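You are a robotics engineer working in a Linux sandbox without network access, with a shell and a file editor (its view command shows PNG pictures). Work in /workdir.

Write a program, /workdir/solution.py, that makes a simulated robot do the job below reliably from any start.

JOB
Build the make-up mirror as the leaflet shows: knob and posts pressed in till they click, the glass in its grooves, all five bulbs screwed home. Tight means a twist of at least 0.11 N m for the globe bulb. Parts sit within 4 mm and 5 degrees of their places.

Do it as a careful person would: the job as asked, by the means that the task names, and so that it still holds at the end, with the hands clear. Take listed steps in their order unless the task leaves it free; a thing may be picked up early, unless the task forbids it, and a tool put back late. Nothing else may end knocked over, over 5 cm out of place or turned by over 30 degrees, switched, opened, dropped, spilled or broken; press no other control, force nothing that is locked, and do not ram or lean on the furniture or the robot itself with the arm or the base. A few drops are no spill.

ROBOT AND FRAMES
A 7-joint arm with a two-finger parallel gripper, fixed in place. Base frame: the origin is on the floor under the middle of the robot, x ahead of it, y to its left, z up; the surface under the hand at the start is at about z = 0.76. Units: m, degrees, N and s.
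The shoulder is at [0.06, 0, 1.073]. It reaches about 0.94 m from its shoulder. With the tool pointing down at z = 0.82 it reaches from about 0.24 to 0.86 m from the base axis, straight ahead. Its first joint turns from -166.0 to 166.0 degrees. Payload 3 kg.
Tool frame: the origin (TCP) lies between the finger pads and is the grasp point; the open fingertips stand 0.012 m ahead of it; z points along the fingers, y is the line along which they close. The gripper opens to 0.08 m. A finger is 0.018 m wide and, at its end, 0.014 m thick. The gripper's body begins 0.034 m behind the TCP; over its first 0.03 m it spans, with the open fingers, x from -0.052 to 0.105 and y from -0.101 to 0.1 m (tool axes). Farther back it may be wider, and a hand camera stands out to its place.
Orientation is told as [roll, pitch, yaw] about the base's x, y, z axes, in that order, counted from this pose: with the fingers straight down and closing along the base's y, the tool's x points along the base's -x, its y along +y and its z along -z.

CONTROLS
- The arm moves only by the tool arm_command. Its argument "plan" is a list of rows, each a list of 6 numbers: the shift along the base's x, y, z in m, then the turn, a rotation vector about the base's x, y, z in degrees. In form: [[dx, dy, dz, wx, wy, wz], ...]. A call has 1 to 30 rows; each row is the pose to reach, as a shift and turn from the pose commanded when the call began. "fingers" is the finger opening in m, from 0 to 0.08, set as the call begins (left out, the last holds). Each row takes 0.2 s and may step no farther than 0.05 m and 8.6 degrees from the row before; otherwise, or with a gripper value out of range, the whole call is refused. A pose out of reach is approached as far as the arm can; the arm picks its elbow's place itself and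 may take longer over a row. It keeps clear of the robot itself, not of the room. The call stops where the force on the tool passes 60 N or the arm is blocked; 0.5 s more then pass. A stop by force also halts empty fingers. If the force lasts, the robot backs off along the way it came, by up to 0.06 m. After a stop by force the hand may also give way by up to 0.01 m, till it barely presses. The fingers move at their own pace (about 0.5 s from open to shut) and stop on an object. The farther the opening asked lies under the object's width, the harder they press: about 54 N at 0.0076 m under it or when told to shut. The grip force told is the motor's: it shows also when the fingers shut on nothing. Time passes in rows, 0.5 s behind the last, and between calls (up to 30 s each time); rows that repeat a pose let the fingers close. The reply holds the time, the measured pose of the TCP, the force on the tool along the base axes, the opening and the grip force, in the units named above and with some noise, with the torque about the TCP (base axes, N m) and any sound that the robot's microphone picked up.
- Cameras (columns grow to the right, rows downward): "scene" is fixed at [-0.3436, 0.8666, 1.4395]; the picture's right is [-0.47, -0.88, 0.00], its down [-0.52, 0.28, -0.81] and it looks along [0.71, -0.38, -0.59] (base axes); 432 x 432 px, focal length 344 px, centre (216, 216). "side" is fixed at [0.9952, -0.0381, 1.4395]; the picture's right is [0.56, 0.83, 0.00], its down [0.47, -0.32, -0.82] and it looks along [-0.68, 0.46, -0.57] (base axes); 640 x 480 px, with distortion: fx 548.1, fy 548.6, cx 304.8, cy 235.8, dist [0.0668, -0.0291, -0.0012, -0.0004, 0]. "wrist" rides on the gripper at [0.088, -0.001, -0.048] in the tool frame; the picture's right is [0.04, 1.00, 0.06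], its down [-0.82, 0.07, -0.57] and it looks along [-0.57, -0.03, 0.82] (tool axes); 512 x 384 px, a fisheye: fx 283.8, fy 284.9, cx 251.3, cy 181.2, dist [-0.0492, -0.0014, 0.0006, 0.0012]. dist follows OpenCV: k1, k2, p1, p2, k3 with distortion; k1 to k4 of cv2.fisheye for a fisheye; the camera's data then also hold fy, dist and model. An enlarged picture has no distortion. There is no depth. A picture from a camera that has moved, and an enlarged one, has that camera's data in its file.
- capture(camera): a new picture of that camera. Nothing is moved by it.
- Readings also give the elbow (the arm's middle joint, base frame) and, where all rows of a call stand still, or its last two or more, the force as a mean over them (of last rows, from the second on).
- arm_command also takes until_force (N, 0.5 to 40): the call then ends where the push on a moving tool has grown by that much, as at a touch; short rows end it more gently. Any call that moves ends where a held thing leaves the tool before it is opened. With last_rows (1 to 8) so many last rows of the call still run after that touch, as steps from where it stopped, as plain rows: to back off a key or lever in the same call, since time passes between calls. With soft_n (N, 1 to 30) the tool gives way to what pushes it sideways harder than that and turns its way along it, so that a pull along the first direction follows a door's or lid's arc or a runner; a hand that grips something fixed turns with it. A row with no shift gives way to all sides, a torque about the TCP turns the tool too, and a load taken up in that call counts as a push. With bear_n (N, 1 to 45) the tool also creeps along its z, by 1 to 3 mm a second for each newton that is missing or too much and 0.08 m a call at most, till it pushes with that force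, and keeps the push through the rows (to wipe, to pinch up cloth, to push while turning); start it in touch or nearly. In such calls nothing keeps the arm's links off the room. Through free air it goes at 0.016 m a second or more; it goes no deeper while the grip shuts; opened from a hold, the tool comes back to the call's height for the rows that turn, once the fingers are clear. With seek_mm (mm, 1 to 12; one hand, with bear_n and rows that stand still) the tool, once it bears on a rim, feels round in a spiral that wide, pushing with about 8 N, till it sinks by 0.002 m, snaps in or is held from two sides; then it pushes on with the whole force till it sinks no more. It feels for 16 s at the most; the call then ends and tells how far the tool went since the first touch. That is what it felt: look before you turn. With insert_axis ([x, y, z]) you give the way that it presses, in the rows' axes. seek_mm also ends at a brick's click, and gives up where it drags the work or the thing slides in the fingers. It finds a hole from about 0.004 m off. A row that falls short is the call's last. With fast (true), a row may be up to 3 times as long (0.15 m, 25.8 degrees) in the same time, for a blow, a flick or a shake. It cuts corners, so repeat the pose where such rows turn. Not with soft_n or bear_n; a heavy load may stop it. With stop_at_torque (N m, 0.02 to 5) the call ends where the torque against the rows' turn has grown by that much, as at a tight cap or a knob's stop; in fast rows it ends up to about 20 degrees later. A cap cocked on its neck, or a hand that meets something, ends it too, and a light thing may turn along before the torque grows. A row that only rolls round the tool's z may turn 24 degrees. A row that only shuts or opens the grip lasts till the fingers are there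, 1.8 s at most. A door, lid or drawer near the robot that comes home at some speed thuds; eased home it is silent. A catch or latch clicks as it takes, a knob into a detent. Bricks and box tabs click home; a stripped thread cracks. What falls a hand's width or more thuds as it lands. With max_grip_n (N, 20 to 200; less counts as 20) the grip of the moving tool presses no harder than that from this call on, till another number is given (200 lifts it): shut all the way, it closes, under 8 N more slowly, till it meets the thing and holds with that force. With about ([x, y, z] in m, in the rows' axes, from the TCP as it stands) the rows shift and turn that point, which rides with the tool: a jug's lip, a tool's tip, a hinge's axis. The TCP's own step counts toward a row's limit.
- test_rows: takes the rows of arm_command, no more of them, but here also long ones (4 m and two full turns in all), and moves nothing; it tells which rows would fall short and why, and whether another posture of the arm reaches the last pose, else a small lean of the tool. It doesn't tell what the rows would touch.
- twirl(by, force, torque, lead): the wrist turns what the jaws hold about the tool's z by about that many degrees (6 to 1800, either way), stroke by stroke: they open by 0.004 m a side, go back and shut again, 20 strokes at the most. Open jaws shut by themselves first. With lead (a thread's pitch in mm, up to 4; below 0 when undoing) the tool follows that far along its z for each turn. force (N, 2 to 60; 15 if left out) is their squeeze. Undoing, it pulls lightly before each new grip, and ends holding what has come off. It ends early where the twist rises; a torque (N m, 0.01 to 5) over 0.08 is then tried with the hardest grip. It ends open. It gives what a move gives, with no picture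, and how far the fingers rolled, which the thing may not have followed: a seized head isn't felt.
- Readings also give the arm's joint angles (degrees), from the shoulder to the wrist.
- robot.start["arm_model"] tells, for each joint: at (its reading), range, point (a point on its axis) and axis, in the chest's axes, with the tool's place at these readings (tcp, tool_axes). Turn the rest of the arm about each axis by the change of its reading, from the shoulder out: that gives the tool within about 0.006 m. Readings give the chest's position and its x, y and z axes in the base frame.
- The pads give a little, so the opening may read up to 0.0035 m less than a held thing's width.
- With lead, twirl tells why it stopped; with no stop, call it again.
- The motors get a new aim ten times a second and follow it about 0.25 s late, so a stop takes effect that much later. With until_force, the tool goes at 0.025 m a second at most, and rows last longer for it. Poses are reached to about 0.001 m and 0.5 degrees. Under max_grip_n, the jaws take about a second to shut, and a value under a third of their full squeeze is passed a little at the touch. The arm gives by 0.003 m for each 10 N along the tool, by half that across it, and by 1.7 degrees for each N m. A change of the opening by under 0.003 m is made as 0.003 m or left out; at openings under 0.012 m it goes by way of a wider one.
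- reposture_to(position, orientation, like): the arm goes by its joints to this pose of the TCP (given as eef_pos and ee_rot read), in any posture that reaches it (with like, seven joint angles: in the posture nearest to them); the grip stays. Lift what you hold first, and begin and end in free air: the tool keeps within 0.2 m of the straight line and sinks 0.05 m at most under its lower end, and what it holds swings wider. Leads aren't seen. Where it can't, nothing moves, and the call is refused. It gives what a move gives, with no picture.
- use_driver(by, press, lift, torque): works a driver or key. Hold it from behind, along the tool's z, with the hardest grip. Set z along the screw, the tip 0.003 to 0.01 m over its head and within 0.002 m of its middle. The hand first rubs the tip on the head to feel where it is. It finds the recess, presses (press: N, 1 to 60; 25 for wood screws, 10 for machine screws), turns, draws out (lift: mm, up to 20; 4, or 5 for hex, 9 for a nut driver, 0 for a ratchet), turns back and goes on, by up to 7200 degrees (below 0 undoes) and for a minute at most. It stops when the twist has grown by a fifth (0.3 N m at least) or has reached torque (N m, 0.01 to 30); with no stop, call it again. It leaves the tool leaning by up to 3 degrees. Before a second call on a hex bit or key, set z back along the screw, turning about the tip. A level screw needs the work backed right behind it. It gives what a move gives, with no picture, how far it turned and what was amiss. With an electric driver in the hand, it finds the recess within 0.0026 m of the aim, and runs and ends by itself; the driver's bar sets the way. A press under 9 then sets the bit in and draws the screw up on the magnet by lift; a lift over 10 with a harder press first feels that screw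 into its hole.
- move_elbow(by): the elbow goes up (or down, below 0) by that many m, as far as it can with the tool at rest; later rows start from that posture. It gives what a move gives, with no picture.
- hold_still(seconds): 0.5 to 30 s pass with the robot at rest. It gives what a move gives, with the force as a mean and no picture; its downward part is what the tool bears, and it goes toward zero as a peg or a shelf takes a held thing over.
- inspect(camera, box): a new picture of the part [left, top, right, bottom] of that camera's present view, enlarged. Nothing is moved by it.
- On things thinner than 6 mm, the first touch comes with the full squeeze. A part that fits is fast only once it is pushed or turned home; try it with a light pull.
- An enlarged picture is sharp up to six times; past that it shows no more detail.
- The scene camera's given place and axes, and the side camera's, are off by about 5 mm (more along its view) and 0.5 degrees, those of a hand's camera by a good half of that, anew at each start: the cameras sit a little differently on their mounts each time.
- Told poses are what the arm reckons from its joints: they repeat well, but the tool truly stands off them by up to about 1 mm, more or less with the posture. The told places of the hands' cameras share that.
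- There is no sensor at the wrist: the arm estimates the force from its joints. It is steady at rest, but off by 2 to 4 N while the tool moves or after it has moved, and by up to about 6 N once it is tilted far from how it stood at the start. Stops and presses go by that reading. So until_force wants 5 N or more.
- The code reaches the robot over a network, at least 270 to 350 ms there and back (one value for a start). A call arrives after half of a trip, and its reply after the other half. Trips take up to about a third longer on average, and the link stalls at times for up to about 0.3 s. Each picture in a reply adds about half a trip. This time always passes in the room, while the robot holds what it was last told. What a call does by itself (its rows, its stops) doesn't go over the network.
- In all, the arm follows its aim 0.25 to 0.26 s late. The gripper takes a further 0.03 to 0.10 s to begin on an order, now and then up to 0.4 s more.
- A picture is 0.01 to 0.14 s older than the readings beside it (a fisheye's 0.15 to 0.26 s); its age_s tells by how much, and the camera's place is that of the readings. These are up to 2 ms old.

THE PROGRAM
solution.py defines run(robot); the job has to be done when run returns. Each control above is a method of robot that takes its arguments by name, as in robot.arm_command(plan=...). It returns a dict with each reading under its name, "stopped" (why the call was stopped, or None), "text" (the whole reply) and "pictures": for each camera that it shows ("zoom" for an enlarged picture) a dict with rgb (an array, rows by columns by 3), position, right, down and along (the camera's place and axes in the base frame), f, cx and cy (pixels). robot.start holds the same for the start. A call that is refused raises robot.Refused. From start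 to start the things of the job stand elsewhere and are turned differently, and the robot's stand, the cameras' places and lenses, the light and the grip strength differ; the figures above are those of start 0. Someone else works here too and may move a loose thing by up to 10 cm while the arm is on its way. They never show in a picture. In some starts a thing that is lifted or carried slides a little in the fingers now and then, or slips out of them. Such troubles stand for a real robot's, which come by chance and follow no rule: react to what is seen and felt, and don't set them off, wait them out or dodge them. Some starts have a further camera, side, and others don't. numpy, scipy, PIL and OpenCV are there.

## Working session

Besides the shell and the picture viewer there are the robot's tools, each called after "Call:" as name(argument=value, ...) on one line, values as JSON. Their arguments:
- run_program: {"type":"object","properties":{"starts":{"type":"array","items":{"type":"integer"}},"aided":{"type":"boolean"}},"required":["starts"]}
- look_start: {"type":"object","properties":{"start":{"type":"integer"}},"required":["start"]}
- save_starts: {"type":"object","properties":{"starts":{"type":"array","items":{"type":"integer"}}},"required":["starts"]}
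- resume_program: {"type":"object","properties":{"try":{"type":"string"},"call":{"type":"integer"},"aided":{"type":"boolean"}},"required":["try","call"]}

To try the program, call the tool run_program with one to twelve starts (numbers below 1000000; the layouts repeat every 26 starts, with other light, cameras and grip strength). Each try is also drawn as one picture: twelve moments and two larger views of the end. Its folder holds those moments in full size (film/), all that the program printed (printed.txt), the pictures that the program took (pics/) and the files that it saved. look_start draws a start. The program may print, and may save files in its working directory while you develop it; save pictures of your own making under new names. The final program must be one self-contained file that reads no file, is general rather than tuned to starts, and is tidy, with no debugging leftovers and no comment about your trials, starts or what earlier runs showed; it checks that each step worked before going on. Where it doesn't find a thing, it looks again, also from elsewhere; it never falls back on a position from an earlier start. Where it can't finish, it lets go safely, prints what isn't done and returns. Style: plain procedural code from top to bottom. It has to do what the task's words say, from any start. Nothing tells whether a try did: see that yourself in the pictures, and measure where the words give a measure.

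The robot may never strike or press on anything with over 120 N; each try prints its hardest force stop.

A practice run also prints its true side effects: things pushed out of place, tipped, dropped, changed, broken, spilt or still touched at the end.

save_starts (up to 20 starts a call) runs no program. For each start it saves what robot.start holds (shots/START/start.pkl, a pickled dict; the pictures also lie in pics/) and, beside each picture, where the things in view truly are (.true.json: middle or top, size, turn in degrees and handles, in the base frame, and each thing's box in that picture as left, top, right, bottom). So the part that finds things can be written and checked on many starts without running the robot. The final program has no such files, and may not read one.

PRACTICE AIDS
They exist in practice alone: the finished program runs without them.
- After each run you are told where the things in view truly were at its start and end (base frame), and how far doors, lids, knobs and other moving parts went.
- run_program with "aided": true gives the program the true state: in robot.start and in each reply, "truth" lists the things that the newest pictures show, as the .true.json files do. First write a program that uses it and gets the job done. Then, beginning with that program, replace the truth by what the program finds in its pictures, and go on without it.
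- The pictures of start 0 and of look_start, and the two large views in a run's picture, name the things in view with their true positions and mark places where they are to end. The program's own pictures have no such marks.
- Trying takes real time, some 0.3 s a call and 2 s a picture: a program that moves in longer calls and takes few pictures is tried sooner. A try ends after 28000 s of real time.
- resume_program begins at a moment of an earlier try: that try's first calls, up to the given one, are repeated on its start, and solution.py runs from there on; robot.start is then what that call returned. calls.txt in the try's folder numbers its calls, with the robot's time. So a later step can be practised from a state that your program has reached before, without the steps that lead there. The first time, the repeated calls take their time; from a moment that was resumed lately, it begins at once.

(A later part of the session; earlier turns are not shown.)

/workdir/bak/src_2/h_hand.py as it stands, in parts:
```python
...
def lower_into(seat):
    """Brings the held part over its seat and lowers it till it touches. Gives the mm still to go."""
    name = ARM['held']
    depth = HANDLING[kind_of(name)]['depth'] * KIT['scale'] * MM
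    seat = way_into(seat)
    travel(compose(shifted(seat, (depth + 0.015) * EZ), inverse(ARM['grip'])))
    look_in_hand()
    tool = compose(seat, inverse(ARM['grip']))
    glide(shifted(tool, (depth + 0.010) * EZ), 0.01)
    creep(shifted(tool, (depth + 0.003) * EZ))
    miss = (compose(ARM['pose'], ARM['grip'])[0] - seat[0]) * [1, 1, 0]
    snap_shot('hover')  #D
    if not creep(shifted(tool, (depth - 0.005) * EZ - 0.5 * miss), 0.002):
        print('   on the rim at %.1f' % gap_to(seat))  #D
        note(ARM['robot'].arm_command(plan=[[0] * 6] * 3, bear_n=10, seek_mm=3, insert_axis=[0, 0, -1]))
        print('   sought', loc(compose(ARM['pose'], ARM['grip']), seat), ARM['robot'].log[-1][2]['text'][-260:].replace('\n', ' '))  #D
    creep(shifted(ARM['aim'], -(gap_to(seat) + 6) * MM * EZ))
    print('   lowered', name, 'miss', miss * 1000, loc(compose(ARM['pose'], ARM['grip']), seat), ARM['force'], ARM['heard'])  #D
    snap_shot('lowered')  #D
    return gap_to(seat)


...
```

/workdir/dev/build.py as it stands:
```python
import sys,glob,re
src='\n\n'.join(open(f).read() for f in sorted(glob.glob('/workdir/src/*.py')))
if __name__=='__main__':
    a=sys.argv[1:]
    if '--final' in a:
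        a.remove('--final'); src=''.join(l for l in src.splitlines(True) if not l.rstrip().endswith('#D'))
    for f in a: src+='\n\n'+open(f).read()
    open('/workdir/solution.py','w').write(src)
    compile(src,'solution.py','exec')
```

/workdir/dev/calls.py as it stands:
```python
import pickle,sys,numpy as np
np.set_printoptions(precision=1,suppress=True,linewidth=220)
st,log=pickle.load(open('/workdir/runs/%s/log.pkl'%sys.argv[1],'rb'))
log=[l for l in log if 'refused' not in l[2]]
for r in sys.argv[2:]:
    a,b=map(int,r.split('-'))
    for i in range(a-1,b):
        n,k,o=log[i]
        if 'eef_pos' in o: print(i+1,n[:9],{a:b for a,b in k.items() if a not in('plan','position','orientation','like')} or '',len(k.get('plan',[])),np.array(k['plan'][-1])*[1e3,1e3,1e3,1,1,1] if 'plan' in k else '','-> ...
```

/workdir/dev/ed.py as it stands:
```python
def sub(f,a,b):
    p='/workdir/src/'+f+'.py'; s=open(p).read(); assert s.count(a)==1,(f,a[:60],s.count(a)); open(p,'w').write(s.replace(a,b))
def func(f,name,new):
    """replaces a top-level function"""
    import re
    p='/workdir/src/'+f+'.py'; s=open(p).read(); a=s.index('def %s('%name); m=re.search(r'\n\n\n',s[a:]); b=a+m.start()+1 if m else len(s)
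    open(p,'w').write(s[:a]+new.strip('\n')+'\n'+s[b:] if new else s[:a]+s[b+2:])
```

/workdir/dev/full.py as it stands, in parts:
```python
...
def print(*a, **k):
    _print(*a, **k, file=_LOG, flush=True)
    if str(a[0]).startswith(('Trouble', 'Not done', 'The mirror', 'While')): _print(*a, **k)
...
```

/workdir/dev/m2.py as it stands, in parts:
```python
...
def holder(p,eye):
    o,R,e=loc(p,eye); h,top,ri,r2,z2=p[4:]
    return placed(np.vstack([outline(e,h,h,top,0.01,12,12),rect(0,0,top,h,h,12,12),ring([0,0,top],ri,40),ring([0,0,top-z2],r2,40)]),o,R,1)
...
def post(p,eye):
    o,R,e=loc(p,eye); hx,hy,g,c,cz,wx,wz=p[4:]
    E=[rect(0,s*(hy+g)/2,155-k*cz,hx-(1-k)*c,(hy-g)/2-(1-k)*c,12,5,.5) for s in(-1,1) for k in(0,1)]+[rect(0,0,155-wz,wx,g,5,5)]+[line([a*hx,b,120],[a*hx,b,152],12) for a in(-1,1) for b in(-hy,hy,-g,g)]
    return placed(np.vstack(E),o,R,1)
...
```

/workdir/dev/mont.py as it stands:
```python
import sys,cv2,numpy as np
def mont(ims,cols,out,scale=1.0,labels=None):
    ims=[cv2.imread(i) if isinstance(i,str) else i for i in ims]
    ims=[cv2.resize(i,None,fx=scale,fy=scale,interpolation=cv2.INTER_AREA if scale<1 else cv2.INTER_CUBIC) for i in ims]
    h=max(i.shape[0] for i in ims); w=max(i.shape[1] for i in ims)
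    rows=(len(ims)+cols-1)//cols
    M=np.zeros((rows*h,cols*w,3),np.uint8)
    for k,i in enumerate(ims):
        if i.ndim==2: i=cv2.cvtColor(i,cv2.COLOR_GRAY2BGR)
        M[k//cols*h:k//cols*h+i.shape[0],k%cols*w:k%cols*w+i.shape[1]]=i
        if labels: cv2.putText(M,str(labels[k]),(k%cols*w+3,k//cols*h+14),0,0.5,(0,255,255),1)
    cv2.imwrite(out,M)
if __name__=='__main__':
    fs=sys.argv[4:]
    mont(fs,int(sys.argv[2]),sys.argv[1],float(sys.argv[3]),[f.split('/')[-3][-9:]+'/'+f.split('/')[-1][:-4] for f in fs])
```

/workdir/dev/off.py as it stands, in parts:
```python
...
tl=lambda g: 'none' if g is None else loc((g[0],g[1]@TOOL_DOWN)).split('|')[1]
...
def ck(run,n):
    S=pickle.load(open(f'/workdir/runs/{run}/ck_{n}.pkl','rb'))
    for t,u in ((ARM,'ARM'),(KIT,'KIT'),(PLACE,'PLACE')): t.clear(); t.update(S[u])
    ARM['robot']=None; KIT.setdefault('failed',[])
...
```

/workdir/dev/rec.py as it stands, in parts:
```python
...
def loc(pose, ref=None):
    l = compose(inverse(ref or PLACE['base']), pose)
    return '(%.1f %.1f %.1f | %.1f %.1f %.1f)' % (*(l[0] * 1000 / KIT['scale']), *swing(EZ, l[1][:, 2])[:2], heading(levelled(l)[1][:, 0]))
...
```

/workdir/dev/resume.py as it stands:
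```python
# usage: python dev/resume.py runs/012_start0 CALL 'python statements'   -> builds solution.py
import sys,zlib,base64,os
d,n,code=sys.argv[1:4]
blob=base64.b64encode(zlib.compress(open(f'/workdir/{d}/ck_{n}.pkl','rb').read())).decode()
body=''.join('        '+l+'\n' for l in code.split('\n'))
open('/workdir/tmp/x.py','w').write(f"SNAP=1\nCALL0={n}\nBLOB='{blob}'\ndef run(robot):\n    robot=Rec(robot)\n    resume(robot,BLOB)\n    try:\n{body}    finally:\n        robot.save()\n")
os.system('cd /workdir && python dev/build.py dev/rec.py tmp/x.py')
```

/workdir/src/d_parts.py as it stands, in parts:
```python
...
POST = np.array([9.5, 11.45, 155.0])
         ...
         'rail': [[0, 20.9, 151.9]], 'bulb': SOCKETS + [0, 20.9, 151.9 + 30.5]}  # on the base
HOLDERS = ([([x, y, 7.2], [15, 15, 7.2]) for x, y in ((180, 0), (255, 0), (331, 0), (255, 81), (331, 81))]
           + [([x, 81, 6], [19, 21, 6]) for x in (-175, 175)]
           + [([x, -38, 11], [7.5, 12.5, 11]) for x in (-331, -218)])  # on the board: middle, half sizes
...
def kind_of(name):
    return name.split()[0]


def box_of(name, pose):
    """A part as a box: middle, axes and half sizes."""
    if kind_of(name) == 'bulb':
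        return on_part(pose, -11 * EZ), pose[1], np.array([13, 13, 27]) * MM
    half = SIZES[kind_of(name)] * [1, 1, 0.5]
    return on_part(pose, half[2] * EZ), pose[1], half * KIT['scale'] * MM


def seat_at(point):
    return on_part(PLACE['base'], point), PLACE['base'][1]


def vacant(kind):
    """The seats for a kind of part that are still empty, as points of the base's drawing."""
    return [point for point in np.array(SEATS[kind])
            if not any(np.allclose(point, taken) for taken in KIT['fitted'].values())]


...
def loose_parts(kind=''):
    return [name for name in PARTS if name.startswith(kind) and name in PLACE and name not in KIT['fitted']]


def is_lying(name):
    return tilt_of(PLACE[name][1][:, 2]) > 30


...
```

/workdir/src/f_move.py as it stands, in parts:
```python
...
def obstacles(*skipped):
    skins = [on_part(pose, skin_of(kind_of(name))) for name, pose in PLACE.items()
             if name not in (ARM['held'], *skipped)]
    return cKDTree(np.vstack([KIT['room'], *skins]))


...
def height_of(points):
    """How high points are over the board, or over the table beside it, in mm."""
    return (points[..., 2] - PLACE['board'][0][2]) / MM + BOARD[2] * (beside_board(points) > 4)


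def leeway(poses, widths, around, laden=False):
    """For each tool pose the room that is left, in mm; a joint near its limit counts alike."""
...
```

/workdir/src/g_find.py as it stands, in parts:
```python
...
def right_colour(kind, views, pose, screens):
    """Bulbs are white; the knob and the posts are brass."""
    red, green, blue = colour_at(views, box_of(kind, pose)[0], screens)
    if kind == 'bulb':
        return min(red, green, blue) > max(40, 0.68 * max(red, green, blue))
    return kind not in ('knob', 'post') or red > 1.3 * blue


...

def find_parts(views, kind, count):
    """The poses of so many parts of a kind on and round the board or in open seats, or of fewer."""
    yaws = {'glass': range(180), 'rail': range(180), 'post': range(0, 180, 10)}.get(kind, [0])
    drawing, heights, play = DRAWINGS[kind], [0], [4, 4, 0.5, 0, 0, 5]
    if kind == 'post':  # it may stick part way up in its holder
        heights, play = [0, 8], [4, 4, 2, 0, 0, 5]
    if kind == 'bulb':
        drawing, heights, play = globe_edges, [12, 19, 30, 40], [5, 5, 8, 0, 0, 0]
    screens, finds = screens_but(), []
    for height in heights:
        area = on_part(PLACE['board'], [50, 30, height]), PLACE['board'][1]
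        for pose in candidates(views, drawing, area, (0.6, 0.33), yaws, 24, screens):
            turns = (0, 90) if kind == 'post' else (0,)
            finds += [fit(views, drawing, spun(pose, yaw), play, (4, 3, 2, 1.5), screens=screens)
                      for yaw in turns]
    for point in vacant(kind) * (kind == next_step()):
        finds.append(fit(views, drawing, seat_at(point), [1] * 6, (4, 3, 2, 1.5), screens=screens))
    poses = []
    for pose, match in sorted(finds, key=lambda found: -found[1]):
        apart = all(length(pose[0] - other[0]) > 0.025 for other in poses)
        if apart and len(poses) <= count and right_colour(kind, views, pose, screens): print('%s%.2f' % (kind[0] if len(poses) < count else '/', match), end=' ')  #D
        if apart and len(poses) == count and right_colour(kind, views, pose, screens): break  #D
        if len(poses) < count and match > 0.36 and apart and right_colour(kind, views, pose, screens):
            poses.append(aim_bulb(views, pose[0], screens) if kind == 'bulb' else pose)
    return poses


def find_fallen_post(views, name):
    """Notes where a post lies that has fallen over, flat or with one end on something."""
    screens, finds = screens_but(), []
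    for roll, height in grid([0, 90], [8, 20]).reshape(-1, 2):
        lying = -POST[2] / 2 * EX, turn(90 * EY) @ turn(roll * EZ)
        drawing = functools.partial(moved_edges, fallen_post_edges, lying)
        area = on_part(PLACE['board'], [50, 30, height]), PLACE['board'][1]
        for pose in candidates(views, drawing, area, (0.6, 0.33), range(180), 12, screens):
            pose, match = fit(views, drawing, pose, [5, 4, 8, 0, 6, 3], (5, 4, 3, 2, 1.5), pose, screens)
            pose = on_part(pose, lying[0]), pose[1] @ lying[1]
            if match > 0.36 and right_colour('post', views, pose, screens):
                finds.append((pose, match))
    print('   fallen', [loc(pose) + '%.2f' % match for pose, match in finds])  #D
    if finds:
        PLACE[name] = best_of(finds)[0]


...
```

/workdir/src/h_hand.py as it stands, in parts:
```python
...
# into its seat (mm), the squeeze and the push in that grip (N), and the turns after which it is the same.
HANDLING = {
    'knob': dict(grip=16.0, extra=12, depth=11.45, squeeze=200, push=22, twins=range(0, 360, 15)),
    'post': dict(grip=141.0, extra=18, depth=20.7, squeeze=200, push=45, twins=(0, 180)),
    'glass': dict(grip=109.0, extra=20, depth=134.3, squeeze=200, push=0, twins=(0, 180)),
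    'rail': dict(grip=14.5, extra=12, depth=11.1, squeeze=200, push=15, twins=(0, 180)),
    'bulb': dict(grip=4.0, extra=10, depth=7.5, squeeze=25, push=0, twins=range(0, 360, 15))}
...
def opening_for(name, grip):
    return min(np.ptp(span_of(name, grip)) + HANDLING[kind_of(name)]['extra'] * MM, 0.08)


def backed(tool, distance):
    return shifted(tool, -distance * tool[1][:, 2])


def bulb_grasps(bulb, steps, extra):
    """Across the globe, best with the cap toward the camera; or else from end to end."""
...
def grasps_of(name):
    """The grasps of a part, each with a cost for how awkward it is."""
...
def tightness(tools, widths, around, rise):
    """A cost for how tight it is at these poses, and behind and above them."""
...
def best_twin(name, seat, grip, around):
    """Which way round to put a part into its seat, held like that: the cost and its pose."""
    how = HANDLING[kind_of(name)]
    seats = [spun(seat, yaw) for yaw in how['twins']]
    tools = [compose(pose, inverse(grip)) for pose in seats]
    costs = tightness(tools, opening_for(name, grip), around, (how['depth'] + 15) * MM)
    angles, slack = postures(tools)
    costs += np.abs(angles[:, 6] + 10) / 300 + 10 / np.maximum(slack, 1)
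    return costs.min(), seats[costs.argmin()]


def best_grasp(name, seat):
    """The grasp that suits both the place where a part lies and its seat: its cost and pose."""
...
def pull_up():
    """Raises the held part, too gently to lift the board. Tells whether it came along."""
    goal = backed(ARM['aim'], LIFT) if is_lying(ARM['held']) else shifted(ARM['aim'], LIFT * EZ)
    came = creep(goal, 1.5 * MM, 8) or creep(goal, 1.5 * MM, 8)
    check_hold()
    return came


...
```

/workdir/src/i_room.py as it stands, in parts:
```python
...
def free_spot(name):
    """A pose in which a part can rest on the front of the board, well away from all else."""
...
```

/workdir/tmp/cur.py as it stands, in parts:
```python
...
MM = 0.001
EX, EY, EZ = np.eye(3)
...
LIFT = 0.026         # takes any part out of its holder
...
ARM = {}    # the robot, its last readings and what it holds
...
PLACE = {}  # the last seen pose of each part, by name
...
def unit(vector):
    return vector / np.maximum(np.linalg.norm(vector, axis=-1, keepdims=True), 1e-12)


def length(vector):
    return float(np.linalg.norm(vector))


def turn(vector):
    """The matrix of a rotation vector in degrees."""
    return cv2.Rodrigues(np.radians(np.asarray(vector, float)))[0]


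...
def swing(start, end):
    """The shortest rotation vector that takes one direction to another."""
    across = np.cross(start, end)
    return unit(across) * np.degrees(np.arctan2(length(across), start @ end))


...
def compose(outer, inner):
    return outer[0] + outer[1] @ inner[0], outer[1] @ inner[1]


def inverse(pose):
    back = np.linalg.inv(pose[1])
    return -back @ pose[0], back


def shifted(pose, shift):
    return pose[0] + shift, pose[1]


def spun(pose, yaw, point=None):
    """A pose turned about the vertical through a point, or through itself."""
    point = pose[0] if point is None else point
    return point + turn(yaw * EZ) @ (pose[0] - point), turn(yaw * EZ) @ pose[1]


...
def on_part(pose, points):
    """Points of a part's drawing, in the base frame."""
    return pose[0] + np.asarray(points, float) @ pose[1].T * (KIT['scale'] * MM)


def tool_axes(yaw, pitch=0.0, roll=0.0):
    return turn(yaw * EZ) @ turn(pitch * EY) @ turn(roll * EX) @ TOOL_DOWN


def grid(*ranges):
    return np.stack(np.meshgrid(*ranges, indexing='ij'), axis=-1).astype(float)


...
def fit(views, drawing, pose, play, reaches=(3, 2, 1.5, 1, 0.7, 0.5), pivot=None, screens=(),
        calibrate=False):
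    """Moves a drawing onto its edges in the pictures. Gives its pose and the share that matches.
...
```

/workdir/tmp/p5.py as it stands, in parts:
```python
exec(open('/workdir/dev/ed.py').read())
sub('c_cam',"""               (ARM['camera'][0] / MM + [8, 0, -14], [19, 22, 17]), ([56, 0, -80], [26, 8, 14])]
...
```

Call:
resume_program(try="035_start24", call=165, aided=true)

```text
start 24: the program crashed; ended at 487 s after 58 calls; force stops 0; side effects: none; picture: runs/037_start24/film.png
truly, at the start (base frame, m): mirror base middle [0.317, 0.552, 0.792], turned -47.0 degrees; mirror glass middle [0.065, 0.687, 0.833], turned 30.0 degrees; bulb rail middle [0.387, 0.261, 0.79], turned -47.0 degrees; dimmer knob middle [0.19, 0.53, 0.781], turned 127.0 degrees; grooved post middle [0.22, 0.705, 0.851], turned 133.0 degrees; grooved post middle [0.462, 0.443, 0.851], turned -53.0 degrees; globe bulb middle [0.53, 0.234, 0.786], turned 25.0 degrees; globe bulb middle [0.457, 0.328, 0.803], turned -47.0 degrees; globe bulb middle [0.229, 0.407, 0.786], turned -62.0 degrees; globe bulb middle [0.635, 0.342, 0.786], turned -71.0 degrees; globe bulb middle [0.587, 0.446, 0.782], turned -132.0 degrees; face wash tube cap middle [0.65, 0.239, 0.8], turned 131.0 degrees; face wash tube middle [0.715, 0.296, 0.784], turned 131.0 degrees
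truly, at the end (base frame, m): mirror base middle [0.321, 0.553, 0.792], turned -47.0 degrees; mirror glass middle [0.066, 0.687, 0.833], turned 30.0 degrees; bulb rail middle [0.388, 0.262, 0.79], turned -47.0 degrees; dimmer knob middle [0.299, 0.532, 0.81], turned 144.0 degrees; grooved post middle [0.274, 0.634, 0.859], turned 133.0 degrees; grooved post middle [0.472, 0.433, 0.851], turned -47.0 degrees; globe bulb middle [0.531, 0.234, 0.786], turned 25.0 degrees; globe bulb middle [0.458, 0.328, 0.803], turned -47.0 degrees; globe bulb middle [0.229, 0.407, 0.786], turned -62.0 degrees; globe bulb middle [0.636, 0.342, 0.786], turned -71.0 degrees; globe bulb middle [0.587, 0.446, 0.782], turned -133.0 degrees; teal work board middle [0.281, 0.519, 0.781], turned -47.0 degrees; face wash tube cap middle [0.65, 0.239, 0.8], turned 131.0 degrees; remover pad middle [0.332, 0.611, 0.772], its own corners [[0.335, 0.637, 0.772], [0.306, 0.615, 0.773], [0.328, 0.585, 0.772], [0.358, 0.607, 0.772]], 100% lying open; face wash tube middle [0.715, 0.296, 0.784], turned 131.0 degrees; lipstick stand middle [0.723, 0.63, 0.782], turned 117.0 degrees
truly, parts that move: upper vanity chest drawer slides from 0 (shut) to 150 (open) mm: 0 at the start, 0 to 0 on the way, 0 at the end; lower vanity chest drawer slides from 0 (shut) to 150 (open) mm: 0 at the start, 0 to 0 on the way, 0 at the end; swing mirror turns from -15 (shut) to 18 (open) degrees: 0 at the start, 0 to 0 on the way, 0 at the end
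resumed; pose off [0. 0. 0.]
== dropped: call 170, t 381, real 6
   mirror (0.5 0.3 0.0 | -0.0 -0.0 -0.1) 0.61
g0.73 /0.30 r0.59 /0.48 p0.42 /0.31 b0.81 b0.77 b0.72 b0.67 b0.64 /0.36 == survey: call 217, t 448, real 135
   grasp post 1 1.2 (201.2 26.8 139.7 | -0.0 0.0 -92.1)
   locate post 1 (200.3 26.6 -1.1 | -0.0 0.1 -177.3) change (0.9 0.3 0.2 | 0.0 -0.1 4.8) 0.07 
Traceback (most recent call last):
  File "solution.py", line 1896, in keep_building
    build()
    ~~~~~^^
  File "solution.py", line 1851, in build
    put_in(name, point)
    ~~~~~~^^^^^^^^^^^^^
  File "solution.py", line 1711, in put_in
    if not ARM['held'] and not pick_up(name, seat_at(point)):
                               ~~~~~~~^^^^^^^^^^^^^^^^^^^^^^
  File "solution.py", line 1421, in pick_up
    take_hold(name, seat)
    ~~~~~~~~~^^^^^^^^^^^^
  File "solution.py", line 1372, in take_hold
    locate(name, views)
    ~~~~~~^^^^^^^^^^^^^
  File "solution.py", line 1189, in locate
    raise LookupError(f'the {kind} is not where it was')
LookupError: the post is not where it was

During handling of the above exception, another exception occurred:

Traceback (most recent call last):
  File "solution.py", line 2009, in run
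    until(3)
    ~~~~~^^^
  File "solution.py", line 1997, in until
    try: keep_building()
         ~~~~~~~~~~~~~^^
  File "solution.py", line 1898, in keep_building
    except (LookupError, RuntimeError, robot.Refused) as trouble:
                                       ^^^^^
NameError: name 'robot' is not defined
```

```bash
cd /workdir && sed -i "s/except (LookupError, RuntimeError, robot.Refused)/except (LookupError, RuntimeError, ARM['robot'].Refused)/" src/k_run.py; python dev/calls.py 037_start24 1-3 | cut -c1-250; ls runs/037_start24/f0*; cp runs/037_start24/f001* tmp/v.jpg
```

```text
1 arm_comma  5 [-50.6 -33.8   0.    9.6 -10.2   0. ] -> [460.9 442.6 942.9] [0.1, -0.8, 37.5] F [0.3, 0.3, -0.6] J [ 50  17  -2 116   1  46  10]  stopped in row 1: the held thing left the tool; the commanded pose is  
2 arm_comma {'fingers': 0.08} 7 [ 0.  0. 30.  0.  0.  0.] -> [460.6 442.3 972.8] [0.1, -0.8, 37.5] F [0.3, -1.4, -1.3] J [ 50  14  -2 115   0  50  10]   
3 arm_comma {'fingers': 0.0, 'max_grip_n': 200} 1 [0. 0. 0. 0. 0. 0.] -> [460.6 442.3 972.8] [0.1, -0.8, 37.5] F [0.4, -1.4, -1.3] J [ 50  14  -2 115   0  50  10]   
runs/037_start24/f001_post1_23.jpg
runs/037_start24/f002_post1_18.jpg
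```

View /workdir/tmp/v.jpg

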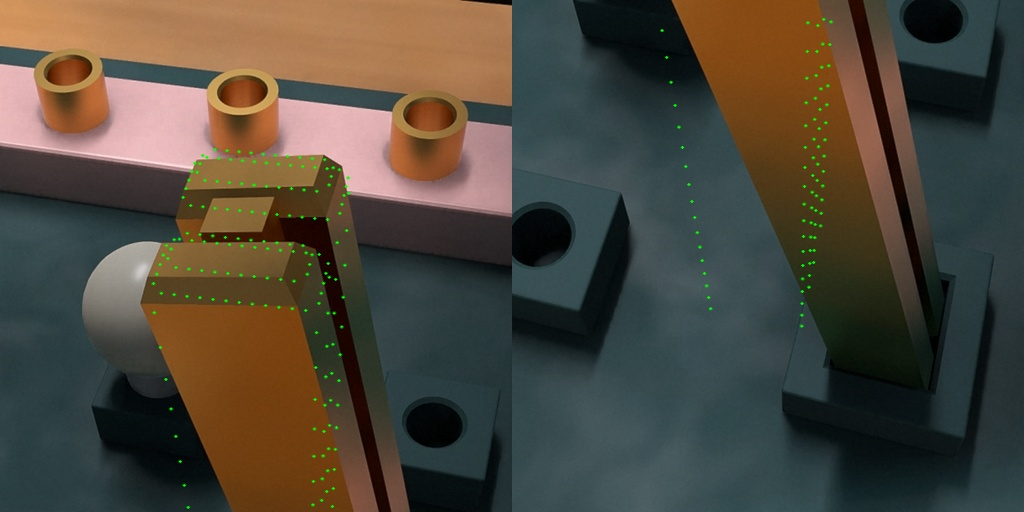

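```bash
cd /workdir && cat > tmp/e.py <<'E'
exec(open('/workdir/dev/ed.py').read())
sub('g_find','''def find_parts(views, kind, count):''','''def post_guesses(upright):
    """How a post with this top may stand: turned either way, upright or leaning in a holder."""
    top, poses = on_part(upright, POST[2] * EZ), [upright]
    for foot in on_part(PLACE['board'], POCKETS):
        lean = swing(EZ, unit(top - foot))
        if 2 < length(lean) < 25:
            poses.append((foot, turn(lean) @ upright[1]))
    return [(foot, axes @ turn(yaw * EZ)) for foot, axes in poses for yaw in (0, 90)]


def find_parts(views, kind, count):''')
sub('g_find',"""            turns = (0, 90) if kind == 'post' else (0,)
            finds += [fit(views, drawing, spun(pose, yaw), play, (4, 3, 2, 1.5), screens=screens)
                      for yaw in turns]
""","""            finds += [fit(views, drawing, guess, play, (4, 3, 2, 1.5), screens=screens)
                      for guess in (post_guesses(pose) if kind == 'post' else [pose])]
""")
sub('g_find',"heights, play = [0, 8], [4, 4, 2, 0, 0, 5]","heights, play = [0, 8], [4, 4, 2, 0.5, 0.5, 5]")
sub('g_find',"apart = all(length(pose[0] - other[0]) > 0.025 for other in poses)","apart = all(length(pose[0] - other[0]) > (0.07 if kind == 'post' else 0.025) for other in poses)")
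sub('d_parts',"""HOLDERS = (""","""POCKETS = np.array([[-175, 81, 0], [175, 81, 0]])  # on the board, for the posts
HOLDERS = (""")
sub('d_parts',"[([x, 81, 6], [19, 21, 6]) for x in (-175, 175)]","[(pocket + 6 * EZ, [19, 21, 6]) for pocket in POCKETS]")
sub('h_hand',"""    goal = backed(ARM['aim'], LIFT) if is_lying(ARM['held']) else shifted(ARM['aim'], LIFT * EZ)
""","""    name = ARM['held']
    way = PLACE[name][1][:, 2] if kind_of(name) == 'post' else EZ
    goal = backed(ARM['aim'], LIFT) if is_lying(name) else shifted(ARM['aim'], LIFT * way)
""")
E
python tmp/e.py; python dev/resume.py runs/037_start24 170 "until(3)"
```

```text
(no output)
```

Call:
resume_program(try="037_start24", call=170, aided=true)

```text
start 24: the program ran to its end; ended at 541 s after 82 calls; force stops 0; side effects: none; picture: runs/038_start24/film.png
truly, at the start (base frame, m): mirror base middle [0.317, 0.552, 0.792], turned -47.0 degrees; mirror glass middle [0.065, 0.687, 0.833], turned 30.0 degrees; bulb rail middle [0.387, 0.261, 0.79], turned -47.0 degrees; dimmer knob middle [0.19, 0.53, 0.781], turned 127.0 degrees; grooved post middle [0.22, 0.705, 0.851], turned 133.0 degrees; grooved post middle [0.462, 0.443, 0.851], turned -53.0 degrees; globe bulb middle [0.53, 0.234, 0.786], turned 25.0 degrees; globe bulb middle [0.457, 0.328, 0.803], turned -47.0 degrees; globe bulb middle [0.229, 0.407, 0.786], turned -62.0 degrees; globe bulb middle [0.635, 0.342, 0.786], turned -71.0 degrees; globe bulb middle [0.587, 0.446, 0.782], turned -132.0 degrees; face wash tube cap middle [0.65, 0.239, 0.8], turned 131.0 degrees; face wash tube middle [0.715, 0.296, 0.784], turned 131.0 degrees
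truly, at the end (base frame, m): mirror base middle [0.321, 0.553, 0.792], turned -47.0 degrees; mirror glass middle [0.066, 0.687, 0.833], turned 30.0 degrees; bulb rail middle [0.388, 0.262, 0.79], turned -47.0 degrees; dimmer knob middle [0.299, 0.532, 0.81], turned 144.0 degrees; grooved post middle [0.274, 0.634, 0.859], turned 134.0 degrees; grooved post middle [0.399, 0.501, 0.859], turned 133.0 degrees; globe bulb middle [0.531, 0.234, 0.786], turned 25.0 degrees; globe bulb middle [0.458, 0.328, 0.803], turned -47.0 degrees; globe bulb middle [0.229, 0.407, 0.786], turned -62.0 degrees; globe bulb middle [0.636, 0.342, 0.786], turned -71.0 degrees; globe bulb middle [0.587, 0.446, 0.782], turned -133.0 degrees; teal work board middle [0.281, 0.519, 0.781], turned -47.0 degrees; remover pad middle [0.332, 0.611, 0.772], its own corners [[0.335, 0.637, 0.772], [0.306, 0.615, 0.773], [0.328, 0.585, 0.772], [0.358, 0.607, 0.772]], 100% lying open; make-up mirror leaflet middle [0.492, 0.808, 1.059], turned -57.0 degrees; upper vanity chest drawer middle [0.495, 0.81, 0.871], slid to 0.0 (shut 0.0, open 0.15); lower vanity chest drawer middle [0.495, 0.81, 0.8], slid to 0.0 (shut 0.0, open 0.15)
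truly, parts that move: upper vanity chest drawer slides from 0 (shut) to 150 (open) mm: 0 at the start, 0 to 0 on the way, 0 at the end; swing mirror turns from -15 (shut) to 18 (open) degrees: 0 at the start, 0 to 0 on the way, 0 at the end; lower vanity chest drawer slides from 0 (shut) to 150 (open) mm: 0 at the start, 0 to 0 on the way, 0 at the end
resumed; pose off [0.  0.  0.1]
   mirror (0.5 0.3 0.0 | -0.0 -0.0 -0.1) 0.62
g0.74 /0.31 r0.60 /0.49 p0.71 /0.29 b0.82 b0.76 b0.73 b0.70 b0.67 /0.35 == survey: call 217, t 448, real 134
   grasp post 1 1.2 (200.0 27.2 139.8 | -0.1 11.4 -91.0)
   locate post 1 (171.1 26.6 1.7 | -0.2 11.6 179.7) change (1.1 0.5 -0.1 | 0.2 -0.2 0.7) 0.96 
   grasp post 1 1.2 (199.4 27.1 139.8 | -0.2 11.6 -90.3)
   locate post 1 (171.2 26.6 2.0 | -0.3 11.5 179.7) change (-0.1 -0.0 0.3 | 0.1 0.1 -0.1) 0.70 
   gripped 19.3 of 19.3 off [-0.    0.17 -0.15] [ 0.3  0.7 -0.4]
== post 1 held: call 230, t 506, real 192
   seat: base (-0.2 -0.2 -0.1 | -0.0 0.0 -0.0) 0.84
   in hand post 1 (0.8 -1.1 -0.4 | -0.1 -0.1 0.1) 0.87 truth-est [-0.   0.1  0. ] tilt 0/0
   lowered post 1 (-0.2 0.3 0.9 | -0.1 0.0 0.0) [-1.   0.6  0.5] 
   pressed [-0.3 -0.3 -1.2] [-2.4 -3.2 12.3] snap
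   offset post 1 (-0.3 0.4 -0.1 | -0.0 -0.0 0.1) 0.72 truth-est [-0.1  0.1  0.7] tilt 0/0
== post 1 fast: call 252, t 540, real 256
```

```bash
cd /workdir && python dev/resume.py runs/035_start24 132 "drop((10,-60,0),(14,0,0))
until(2)"
```

```text
(no output)
```

Call:
resume_program(try="035_start24", call=132, aided=true)

```text
start 24: the program ran to its end; ended at 607 s after 149 calls; force stops 0; side effects: none; picture: runs/039_start24/film.png
truly, at the start (base frame, m): mirror base middle [0.317, 0.552, 0.792], turned -47.0 degrees; mirror glass middle [0.065, 0.687, 0.833], turned 30.0 degrees; bulb rail middle [0.387, 0.261, 0.79], turned -47.0 degrees; dimmer knob middle [0.19, 0.53, 0.781], turned 127.0 degrees; grooved post middle [0.22, 0.705, 0.851], turned 133.0 degrees; grooved post middle [0.462, 0.443, 0.851], turned -53.0 degrees; globe bulb middle [0.53, 0.234, 0.786], turned 25.0 degrees; globe bulb middle [0.457, 0.328, 0.803], turned -47.0 degrees; globe bulb middle [0.229, 0.407, 0.786], turned -62.0 degrees; globe bulb middle [0.635, 0.342, 0.786], turned -71.0 degrees; globe bulb middle [0.587, 0.446, 0.782], turned -132.0 degrees; face wash tube cap middle [0.65, 0.239, 0.8], turned 131.0 degrees; face wash tube middle [0.715, 0.296, 0.784], turned 131.0 degrees
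truly, at the end (base frame, m): mirror base middle [0.321, 0.553, 0.792], turned -47.0 degrees; mirror glass middle [0.066, 0.687, 0.833], turned 30.0 degrees; bulb rail middle [0.388, 0.262, 0.79], turned -47.0 degrees; dimmer knob middle [0.299, 0.532, 0.81], turned 144.0 degrees; grooved post middle [0.134, 0.59, 0.784], turned 140.0 degrees; grooved post middle [0.274, 0.634, 0.859], turned -47.0 degrees; globe bulb middle [0.531, 0.234, 0.786], turned 25.0 degrees; globe bulb middle [0.458, 0.328, 0.803], turned -47.0 degrees; globe bulb middle [0.229, 0.407, 0.786], turned -62.0 degrees; globe bulb middle [0.636, 0.342, 0.786], turned -71.0 degrees; globe bulb middle [0.587, 0.446, 0.782], turned -133.0 degrees; remover pad middle [0.331, 0.611, 0.772], its own corners [[0.335, 0.637, 0.772], [0.305, 0.615, 0.773], [0.328, 0.585, 0.772], [0.358, 0.607, 0.772]], 100% lying open; teal work board middle [0.281, 0.519, 0.781], turned -47.0 degrees; make-up mirror leaflet middle [0.492, 0.808, 1.059], turned -57.0 degrees; upper vanity chest drawer middle [0.495, 0.81, 0.871], slid to 0.0 (shut 0.0, open 0.15); lower vanity chest drawer middle [0.495, 0.81, 0.8], slid to 0.0 (shut 0.0, open 0.15)
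truly, parts that move: upper vanity chest drawer slides from 0 (shut) to 150 (open) mm: 0 at the start, 0 to 0 on the way, 0 at the end; lower vanity chest drawer slides from 0 (shut) to 150 (open) mm: 0 at the start, 0 to 0 on the way, 0 at the end; swing mirror turns from -15 (shut) to 18 (open) degrees: 0 at the start, 0 to 0 on the way, 0 at the end
resumed; pose off [-0.3 -0.1  0.2]
== dropped: call 137, t 313, real 8
   mirror (0.2 0.0 0.0 | -0.0 -0.0 0.0) 0.65
g0.75 /0.33 r0.59 /0.48 p0.67 p0.26 p0.24 p0.23 p0.22 p0.22 p0.21 p0.20 p0.20 p0.20 p0.19 p0.19 p0.19 p0.19 p0.18 p0.18 p0.17 p0.17 p0.17 p0.16 p0.16 p0.16 p0.16 p0.15 p0.14 p0.14 p0.13 p0.13 p0.13 b0.82 b0.77 b0.71 b0.70 b0.67 /0.36    fallen ['(-145.3 -185.3 9.2 | -89.0 -10.2 96.6)0.40', '(-143.1 -186.1 9.0 | -88.5 -10.9 -173.0)0.66', '(-536.1 169.1 4.5 | -62.5 64.1 134.2)0.38']
== survey: call 187, t 386, real 186
   grasp post 1 1.2 (173.0 27.8 141.2 | -0.2 0.1 -96.4)
   locate post 1 (172.7 26.9 -0.0 | -0.3 -0.0 174.1) change (0.0 0.5 -0.2 | 0.1 0.2 0.5) 0.96 
   grasp post 1 1.2 (172.6 27.7 140.9 | -0.3 -0.0 -95.9)
   locate post 1 (172.7 26.8 0.2 | -0.4 -0.1 174.1) change (-0.0 0.1 0.3 | 0.1 0.0 -0.0) 0.72 
   gripped 19.3 of 19.3 off [-0.01  0.14 -0.48] [0.3 1.5 0. ]
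== post 1 held: call 199, t 444, real 249
Trouble: the arm did not get there (stopped in row 1: the held thing left the tool; the commanded pose is now the measured one)
== TROUBLE: call 200, t 446, real 251
   mirror (-0.0 -0.0 0.0 | -0.0 -0.0 -0.0) 0.65
g0.74 /0.30 r0.60 /0.48 p0.73 p0.24 p0.24 p0.21 p0.21 p0.20 p0.20 p0.20 p0.20 p0.20 p0.20 p0.19 p0.19 p0.19 p0.18 p0.18 p0.18 p0.18 p0.18 p0.18 p0.18 p0.18 p0.17 p0.17 p0.16 p0.16 p0.16 p0.16 p0.16 p0.15 p0.15 p0.15 p0.15 p0.15 p0.15 p0.15 p0.14 p0.14 p0.14 p0.14 p0.14 p0.14 p0.14 p0.14 p0.13 p0.13 p0.13 p0.13 p0.13 p0.13 p0.13 p0.13 p0.12 p0.12 p0.12 p0.11 p0.11 p0.11 b0.78 b0.76 b0.71 b0.68 b0.67 /0.32    fallen ['(-145.3 -184.5 8.6 | -88.3 -10.8 97.0)0.40', '(-143.1 -185.8 9.3 | -88.6 -11.0 -172.9)0.67']
== survey: call 248, t 519, real 433
   grasp post 1 1.2 (173.1 27.7 141.1 | -0.1 -0.0 84.3)
   locate post 1 (172.5 28.3 0.1 | 0.3 0.2 -4.8) change (-0.7 0.7 -0.0 | 0.3 0.2 0.9) 0.87 
   grasp post 1 1.2 (172.9 27.6 141.1 | 0.3 0.2 85.2)
   locate post 1 (172.4 28.6 -0.5 | 0.2 0.1 -4.9) change (-0.2 0.3 -0.6 | -0.0 -0.1 -0.0) 0.72 
   gripped 19.3 of 19.3 off [-0.05 -0.54 -0.1 ] [-0.3 -0.1  0.5]
== post 1 held: call 261, t 578, real 493
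   seat: base (-0.4 -0.0 0.1 | 0.0 -0.0 0.2) 0.79
   in hand post 1 (0.6 -0.5 0.3 | -0.0 -0.0 0.1) 0.90 truth-est [-0.1  0.5  0.6] tilt 0/0
   lowered post 1 (-0.0 0.6 0.6 | 0.1 -0.1 -0.3) [0.1 0.8 0.1] 
   pressed [-0.3  0.1 -1.2] [-1.2 -2.4 11.7] snap
   offset post 1 (-0.1 0.3 -0.3 | 0.1 -0.0 -0.1) 0.77 truth-est [0.2 0.  0.9] tilt 0/0
== post 1 fast: call 281, t 606, real 542
```

```bash
cd /workdir && cat > tmp/e.py <<'E'
exec(open('/workdir/dev/ed.py').read())
sub('g_find',"if apart and len(poses) == count and right_colour(kind, views, pose, screens): break  #D","if apart and (len(poses) == count or match < .36) and right_colour(kind, views, pose, screens): break  #D")
sub('g_find',"if match > 0.36 and right_colour('post', views, pose, screens):","if match > 0.4 and right_colour('post', views, pose, screens):")
E
python tmp/e.py; python dev/resume.py runs/039_start24 281 "until(3)"
```

```text
(no output)
```

Call:
resume_program(try="039_start24", call=281, aided=true)

```text
start 24: the program ran to its end; ended at 906 s after 104 calls; force stops 0; side effects: none; picture: runs/040_start24/film.png
truly, at the start (base frame, m): mirror base middle [0.317, 0.552, 0.792], turned -47.0 degrees; mirror glass middle [0.065, 0.687, 0.833], turned 30.0 degrees; bulb rail middle [0.387, 0.261, 0.79], turned -47.0 degrees; dimmer knob middle [0.19, 0.53, 0.781], turned 127.0 degrees; grooved post middle [0.22, 0.705, 0.851], turned 133.0 degrees; grooved post middle [0.462, 0.443, 0.851], turned -53.0 degrees; globe bulb middle [0.53, 0.234, 0.786], turned 25.0 degrees; globe bulb middle [0.457, 0.328, 0.803], turned -47.0 degrees; globe bulb middle [0.229, 0.407, 0.786], turned -62.0 degrees; globe bulb middle [0.635, 0.342, 0.786], turned -71.0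 degrees; globe bulb middle [0.587, 0.446, 0.782], turned -132.0 degrees; face wash tube cap middle [0.65, 0.239, 0.8], turned 131.0 degrees; face wash tube middle [0.715, 0.296, 0.784], turned 131.0 degrees
truly, at the end (base frame, m): mirror base middle [0.321, 0.553, 0.792], turned -47.0 degrees; mirror glass middle [0.066, 0.687, 0.833], turned 30.0 degrees; bulb rail middle [0.383, 0.258, 0.79], turned -50.0 degrees; dimmer knob middle [0.299, 0.532, 0.81], turned 144.0 degrees; grooved post middle [0.134, 0.59, 0.784], turned 140.0 degrees; grooved post middle [0.537, 0.209, 0.781], turned -47.0 degrees; globe bulb middle [0.626, 0.18, 0.78], turned -131.0 degrees; globe bulb middle [0.458, 0.328, 0.803], turned -47.0 degrees; globe bulb middle [0.229, 0.407, 0.786], turned -62.0 degrees; globe bulb middle [0.636, 0.342, 0.786], turned -71.0 degrees; globe bulb middle [0.587, 0.446, 0.782], turned -133.0 degrees; face wash tube cap middle [0.65, 0.239, 0.8], turned 131.0 degrees; face wash tube middle [0.715, 0.296, 0.784], turned 131.0 degrees
truly, parts that move: upper vanity chest drawer slides from 0 (shut) to 150 (open) mm: 0 at the start, 0 to 0 on the way, 0 at the end; swing mirror turns from -15 (shut) to 18 (open) degrees: 0 at the start, 0 to 0 on the way, 0 at the end; lower vanity chest drawer slides from 0 (shut) to 150 (open) mm: 0 at the start, 0 to 0 on the way, 0 at the end
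resumed; pose off [-0.5 -0.5 -5.9]
Trouble: there is no room to grip the post
== TROUBLE: call 281, t 0, real 40
Trouble: there is no room to grip the post
== TROUBLE: call 283, t 640, real 100
   mirror (0.4 0.1 0.0 | -0.0 -0.0 -0.1) 0.65
g0.76 /0.30 r0.60 /0.49 p0.22 b0.73 b0.73 b0.67 b0.65 b0.55 /0.37    fallen ['(326.5 -117.8 12.1 | -49.6 77.7 32.5)0.64', '(328.7 -116.2 15.5 | -52.8 72.9 35.9)0.44', '(-144.1 -185.8 8.5 | -88.4 -10.3 -173.4)0.64', '(325.5 -114.7 9.6 | -46.6 79.7 120.3)0.49']
== survey: call 332, t 739, real 262
Trouble: there is no room to grip the post
== TROUBLE: call 332, t 739, real 362
Trouble: there is no room to grip the post
== TROUBLE: call 334, t 772, real 474
   mirror (0.0 0.0 0.0 | -0.0 -0.0 -0.0) 0.66
g0.75 /0.30 r0.59 /0.49 p0.26 b0.80 b0.73 b0.71 b0.67 b0.58 /0.35    fallen ['(326.9 -117.6 12.1 | -49.6 78.1 32.4)0.61', '(-143.0 -186.0 9.1 | -88.6 -11.1 -172.9)0.65', '(325.5 -115.4 9.1 | -45.9 80.1 119.8)0.45']
== survey: call 383, t 873, real 639
Trouble: there is no room to grip the post
== TROUBLE: call 383, t 873, real 712
Trouble: there is no room to grip the post
== TROUBLE: call 385, t 906, real 800
```

```bash
cd /workdir && cat > tmp/t42.py <<'E'
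exec(open('/workdir/dev/off.py').read())
ck('039_start24',281); name='post 2'; print(loc(PLACE[name])); spot=free_spot(name); print('spot',loc(spot)); A=obstacles(name)
G=[g for g in grasps_of(name) if g[1][1][2,2]<-.5]
for c,t in G:
    grip=compose(inverse(t),PLACE[name]); w=opening_for(name,grip); ARM['width']=w
    a=tightness([t],w,A,0)[0]
    if t[0][2]>PLACE[name][0][2]+.005: print('%.1f'%c,tl(t),'h %.1f'%height_of(t[0]),'w %.0f'%(w*1e3),'%.1f'%a,'%.1f'%leeway([t],w,A)[0],'%.1f %.1f'%(best_twin(name,spot,grip,A)[0],best_twin(name,seat_at(vacant('post')[0]),grip,A)[0]))
E
python tmp/t42.py
```

```text
(-143.2 -185.4 9.3 | -88.7 -10.8 -173.1)
spot (-122.9 -135.5 0.0 | -0.0 0.0 -0.6)
2.6  -58.9 -7.2 -83.1) h 15.3 w 37 inf -204.0 0.7 1.2
2.7  -58.9 -7.2 -83.1) h 18.3 w 37 inf -204.0 0.7 1.2
3.0  -53.9 -6.6 -83.1) h 15.3 w 37 inf -204.0 0.7 1.2
3.1  -53.9 -6.6 -83.1) h 18.3 w 37 inf -204.0 0.7 1.2
3.5  -49.0 -6.0 -83.1) h 15.3 w 37 inf -204.0 0.7 1.5
3.6  -49.0 -6.0 -83.1) h 18.3 w 37 inf -204.0 0.8 1.5
3.9  -44.0 -5.4 -83.1) h 15.3 w 37 inf -3.8 0.8 inf
4.0  -44.0 -5.4 -83.1) h 18.3 w 37 inf -1.2 0.8 3.2
4.3  -39.0 -4.7 -83.1) h 15.3 w 37 inf -76.5 0.8 inf
4.4  -39.0 -4.7 -83.1) h 18.3 w 37 inf -67.3 0.8 inf
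4.7  -34.1 -4.1 -83.1) h 15.3 w 37 inf -42.6 0.8 inf
4.8  -34.1 -4.1 -83.1) h 18.3 w 37 inf -33.4 0.8 inf
5.1  -29.1 -3.5 -83.1) h 15.3 w 37 inf -23.3 0.8 inf
5.2  -29.1 -3.5 -83.1) h 18.3 w 37 inf -21.8 0.8 inf
5.6  -24.1 -2.9 -83.1) h 15.3 w 37 inf -18.5 0.8 inf
5.7  -24.1 -2.9 -83.1) h 18.3 w 37 inf -18.4 0.8 inf
6.0  -19.2 -2.3 -83.1) h 15.3 w 37 inf -17.9 0.8 inf
6.1  -19.2 -2.3 -83.1) h 18.3 w 37 inf -17.9 0.8 inf
6.4  -14.2 -1.7 -83.1) h 15.3 w 37 inf -15.5 0.8 inf
6.5  -14.2 -1.7 -83.1) h 18.3 w 37 inf -15.5 0.8 inf
6.8  -9.2 -1.1 -83.1) h 15.3 w 37 inf -13.1 0.8 inf
6.9  -9.2 -1.1 -83.1) h 18.3 w 37 inf -13.1 0.8 inf
6.8  -9.2 -1.1 96.9) h 15.3 w 37 inf -13.1 inf inf
6.9  -9.2 -1.1 96.9) h 18.3 w 37 inf -13.1 inf inf
6.4  -14.2 -1.7 96.9) h 15.3 w 37 inf -15.5 inf inf
6.5  -14.2 -1.7 96.9) h 18.3 w 37 inf -15.5 inf inf
6.0  -19.2 -2.3 96.9) h 15.3 w 37 inf -17.9 inf inf
6.1  -19.2 -2.3 96.9) h 18.3 w 37 inf -17.9 inf inf
5.6  -24.1 -2.9 96.9) h 15.3 w 37 inf -18.5 inf inf
5.7  -24.1 -2.9 96.9) h 18.3 w 37 inf -18.4 inf inf
5.1  -29.1 -3.5 96.9) h 15.3 w 37 inf -23.3 inf inf
5.2  -29.1 -3.5 96.9) h 18.3 w 37 inf -21.8 inf inf
4.7  -34.1 -4.1 96.9) h 15.3 w 37 inf -22.9 inf inf
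4.8  -34.1 -4.1 96.9) h 18.3 w 37 inf -23.0 inf inf
4.3  -39.0 -4.7 96.9) h 15.3 w 37 inf -23.7 inf inf
4.4  -39.0 -4.7 96.9) h 18.3 w 37 inf -23.0 inf inf
3.9  -44.0 -5.4 96.9) h 15.3 w 37 inf -3.8 inf inf
4.0  -44.0 -5.4 96.9) h 18.3 w 37 inf -1.2 inf inf
3.5  -49.0 -6.0 96.9) h 15.3 w 37 inf -204.0 inf 2.7
3.6  -49.0 -6.0 96.9) h 18.3 w 37 inf -204.0 inf 2.4
3.0  -53.9 -6.6 96.9) h 15.3 w 37 inf -204.0 1.9 1.0
3.1  -53.9 -6.6 96.9) h 18.3 w 37 inf -204.0 1.9 1.0
2.6  -58.9 -7.2 96.9) h 15.3 w 37 inf -204.0 1.2 0.9
2.7  -58.9 -7.2 96.9) h 18.3 w 37 inf -204.0 1.2 0.9
```

```bash
cd /workdir && cat > tmp/e.py <<'E'
exec(open('/workdir/dev/ed.py').read())
func('h_hand','grasps_of','''
def fallen_post_grasps(post):
    """Anywhere along a lying post, above its axis, so that the fingertips stay off the ground."""
    choices = grid(range(0, 360, 90), range(-90, 91, 5), range(141, 60, -15), [4, 7]).reshape(-1, 4)
    grasps = []
    for yaw, pitch, height, above in choices:
        axes, rest = post[1] @ tool_axes(yaw, pitch), POST[2] - height
        if axes[2, 2] < -0.5 and rest * np.cos(np.radians(pitch)) < 25:
            point = on_part(post, height * EZ) + above * MM * EZ
            grasps.append((abs(pitch) / 12 + above / 4 + abs(height - 110) / 30, (point, axes)))
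    return grasps


def grasps_of(name):
    """The grasps of a part, each with a cost for how awkward it is."""
    kind, part = kind_of(name), PLACE[name]
    if kind == 'bulb':
        return bulb_grasps(part, (10, 10, 10), 0) + bulb_grasps(part, (7, 2, 8), 9)
    if kind == 'post' and is_lying(name):
        return fallen_post_grasps(part)
    yaws = range(0, 360, {'knob': 15, 'post': 90}.get(kind, 180))
    shifts, grasps = {'glass': [-9], 'rail': [0, -28, 28, -52, 52]}.get(kind, [0]), []
    for yaw, pitch, shift in grid(yaws, range(-80, 81, 5), shifts).reshape(-1, 3):
        point = HANDLING[kind]['grip'] * EZ + shift * turn(yaw * EZ)[:, 0]
        grasps.append((abs(pitch) / 12 + abs(shift) / 30,
                       (on_part(part, point), part[1] @ tool_axes(yaw, pitch))))
    return grasps
''')
sub('h_hand',"    seats = [spun(seat, yaw) for yaw in how['twins']]","    seats = [spun(seat, yaw) for yaw in (ANY_WAY if is_lying(name) else how['twins'])]")
sub('h_hand',"HANDLING = {","ANY_WAY = range(0, 360, 15)\nHANDLING = {")
s=open('/workdir/src/h_hand.py').read().replace('twins=range(0, 360, 15)','twins=ANY_WAY'); open('/workdir/src/h_hand.py','w').write(s)
sub('g_find',"""            if match > 0.4 and right_colour('post', views, pose, screens):
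""","""            known = any(length(box_of(other, PLACE[other])[0] - box_of(name, pose)[0]) < 0.02
                        for other in loose_parts('post'))
            if match > 0.4 and not known and right_colour('post', views, pose, screens):
""")
E
python tmp/e.py; cat > tmp/t42.py <<'E'
exec(open('/workdir/dev/off.py').read())
for run,n in (('039_start24',281),('040_start24',332)):
  ck(run,n)
  for name in loose_parts('post'):
    spot=free_spot(name); t=time.time(); c,g=best_grasp(name,spot); print(name,loc(PLACE[name]),'spot',loc(spot),c,tl(g),g and loc(g,PLACE[name]),time.time()-t)
E
python tmp/t42.py; python dev/resume.py runs/039_start24 187 "point=vacant('post')[0]
put_in('post 2',point); make_fast('post 2')"
```

```text
post 2 (-143.2 -185.4 9.3 | -88.7 -10.8 -173.1) spot (-122.9 -135.5 0.0 | -0.0 0.0 -0.6) 13.387971876301902  0.7 0.1 -83.1) (0.0 3.9 81.0 | 90.0 -0.0 90.0) 0.6309688091278076
post 2 (-144.1 -185.8 8.5 | -88.4 -10.3 -173.4) spot (-122.5 -135.9 0.0 | -0.0 0.0 -0.4) 13.740650400041782  1.0 0.1 -83.4) (0.0 6.9 66.1 | 90.0 -0.0 90.0) 0.5360763072967529
```

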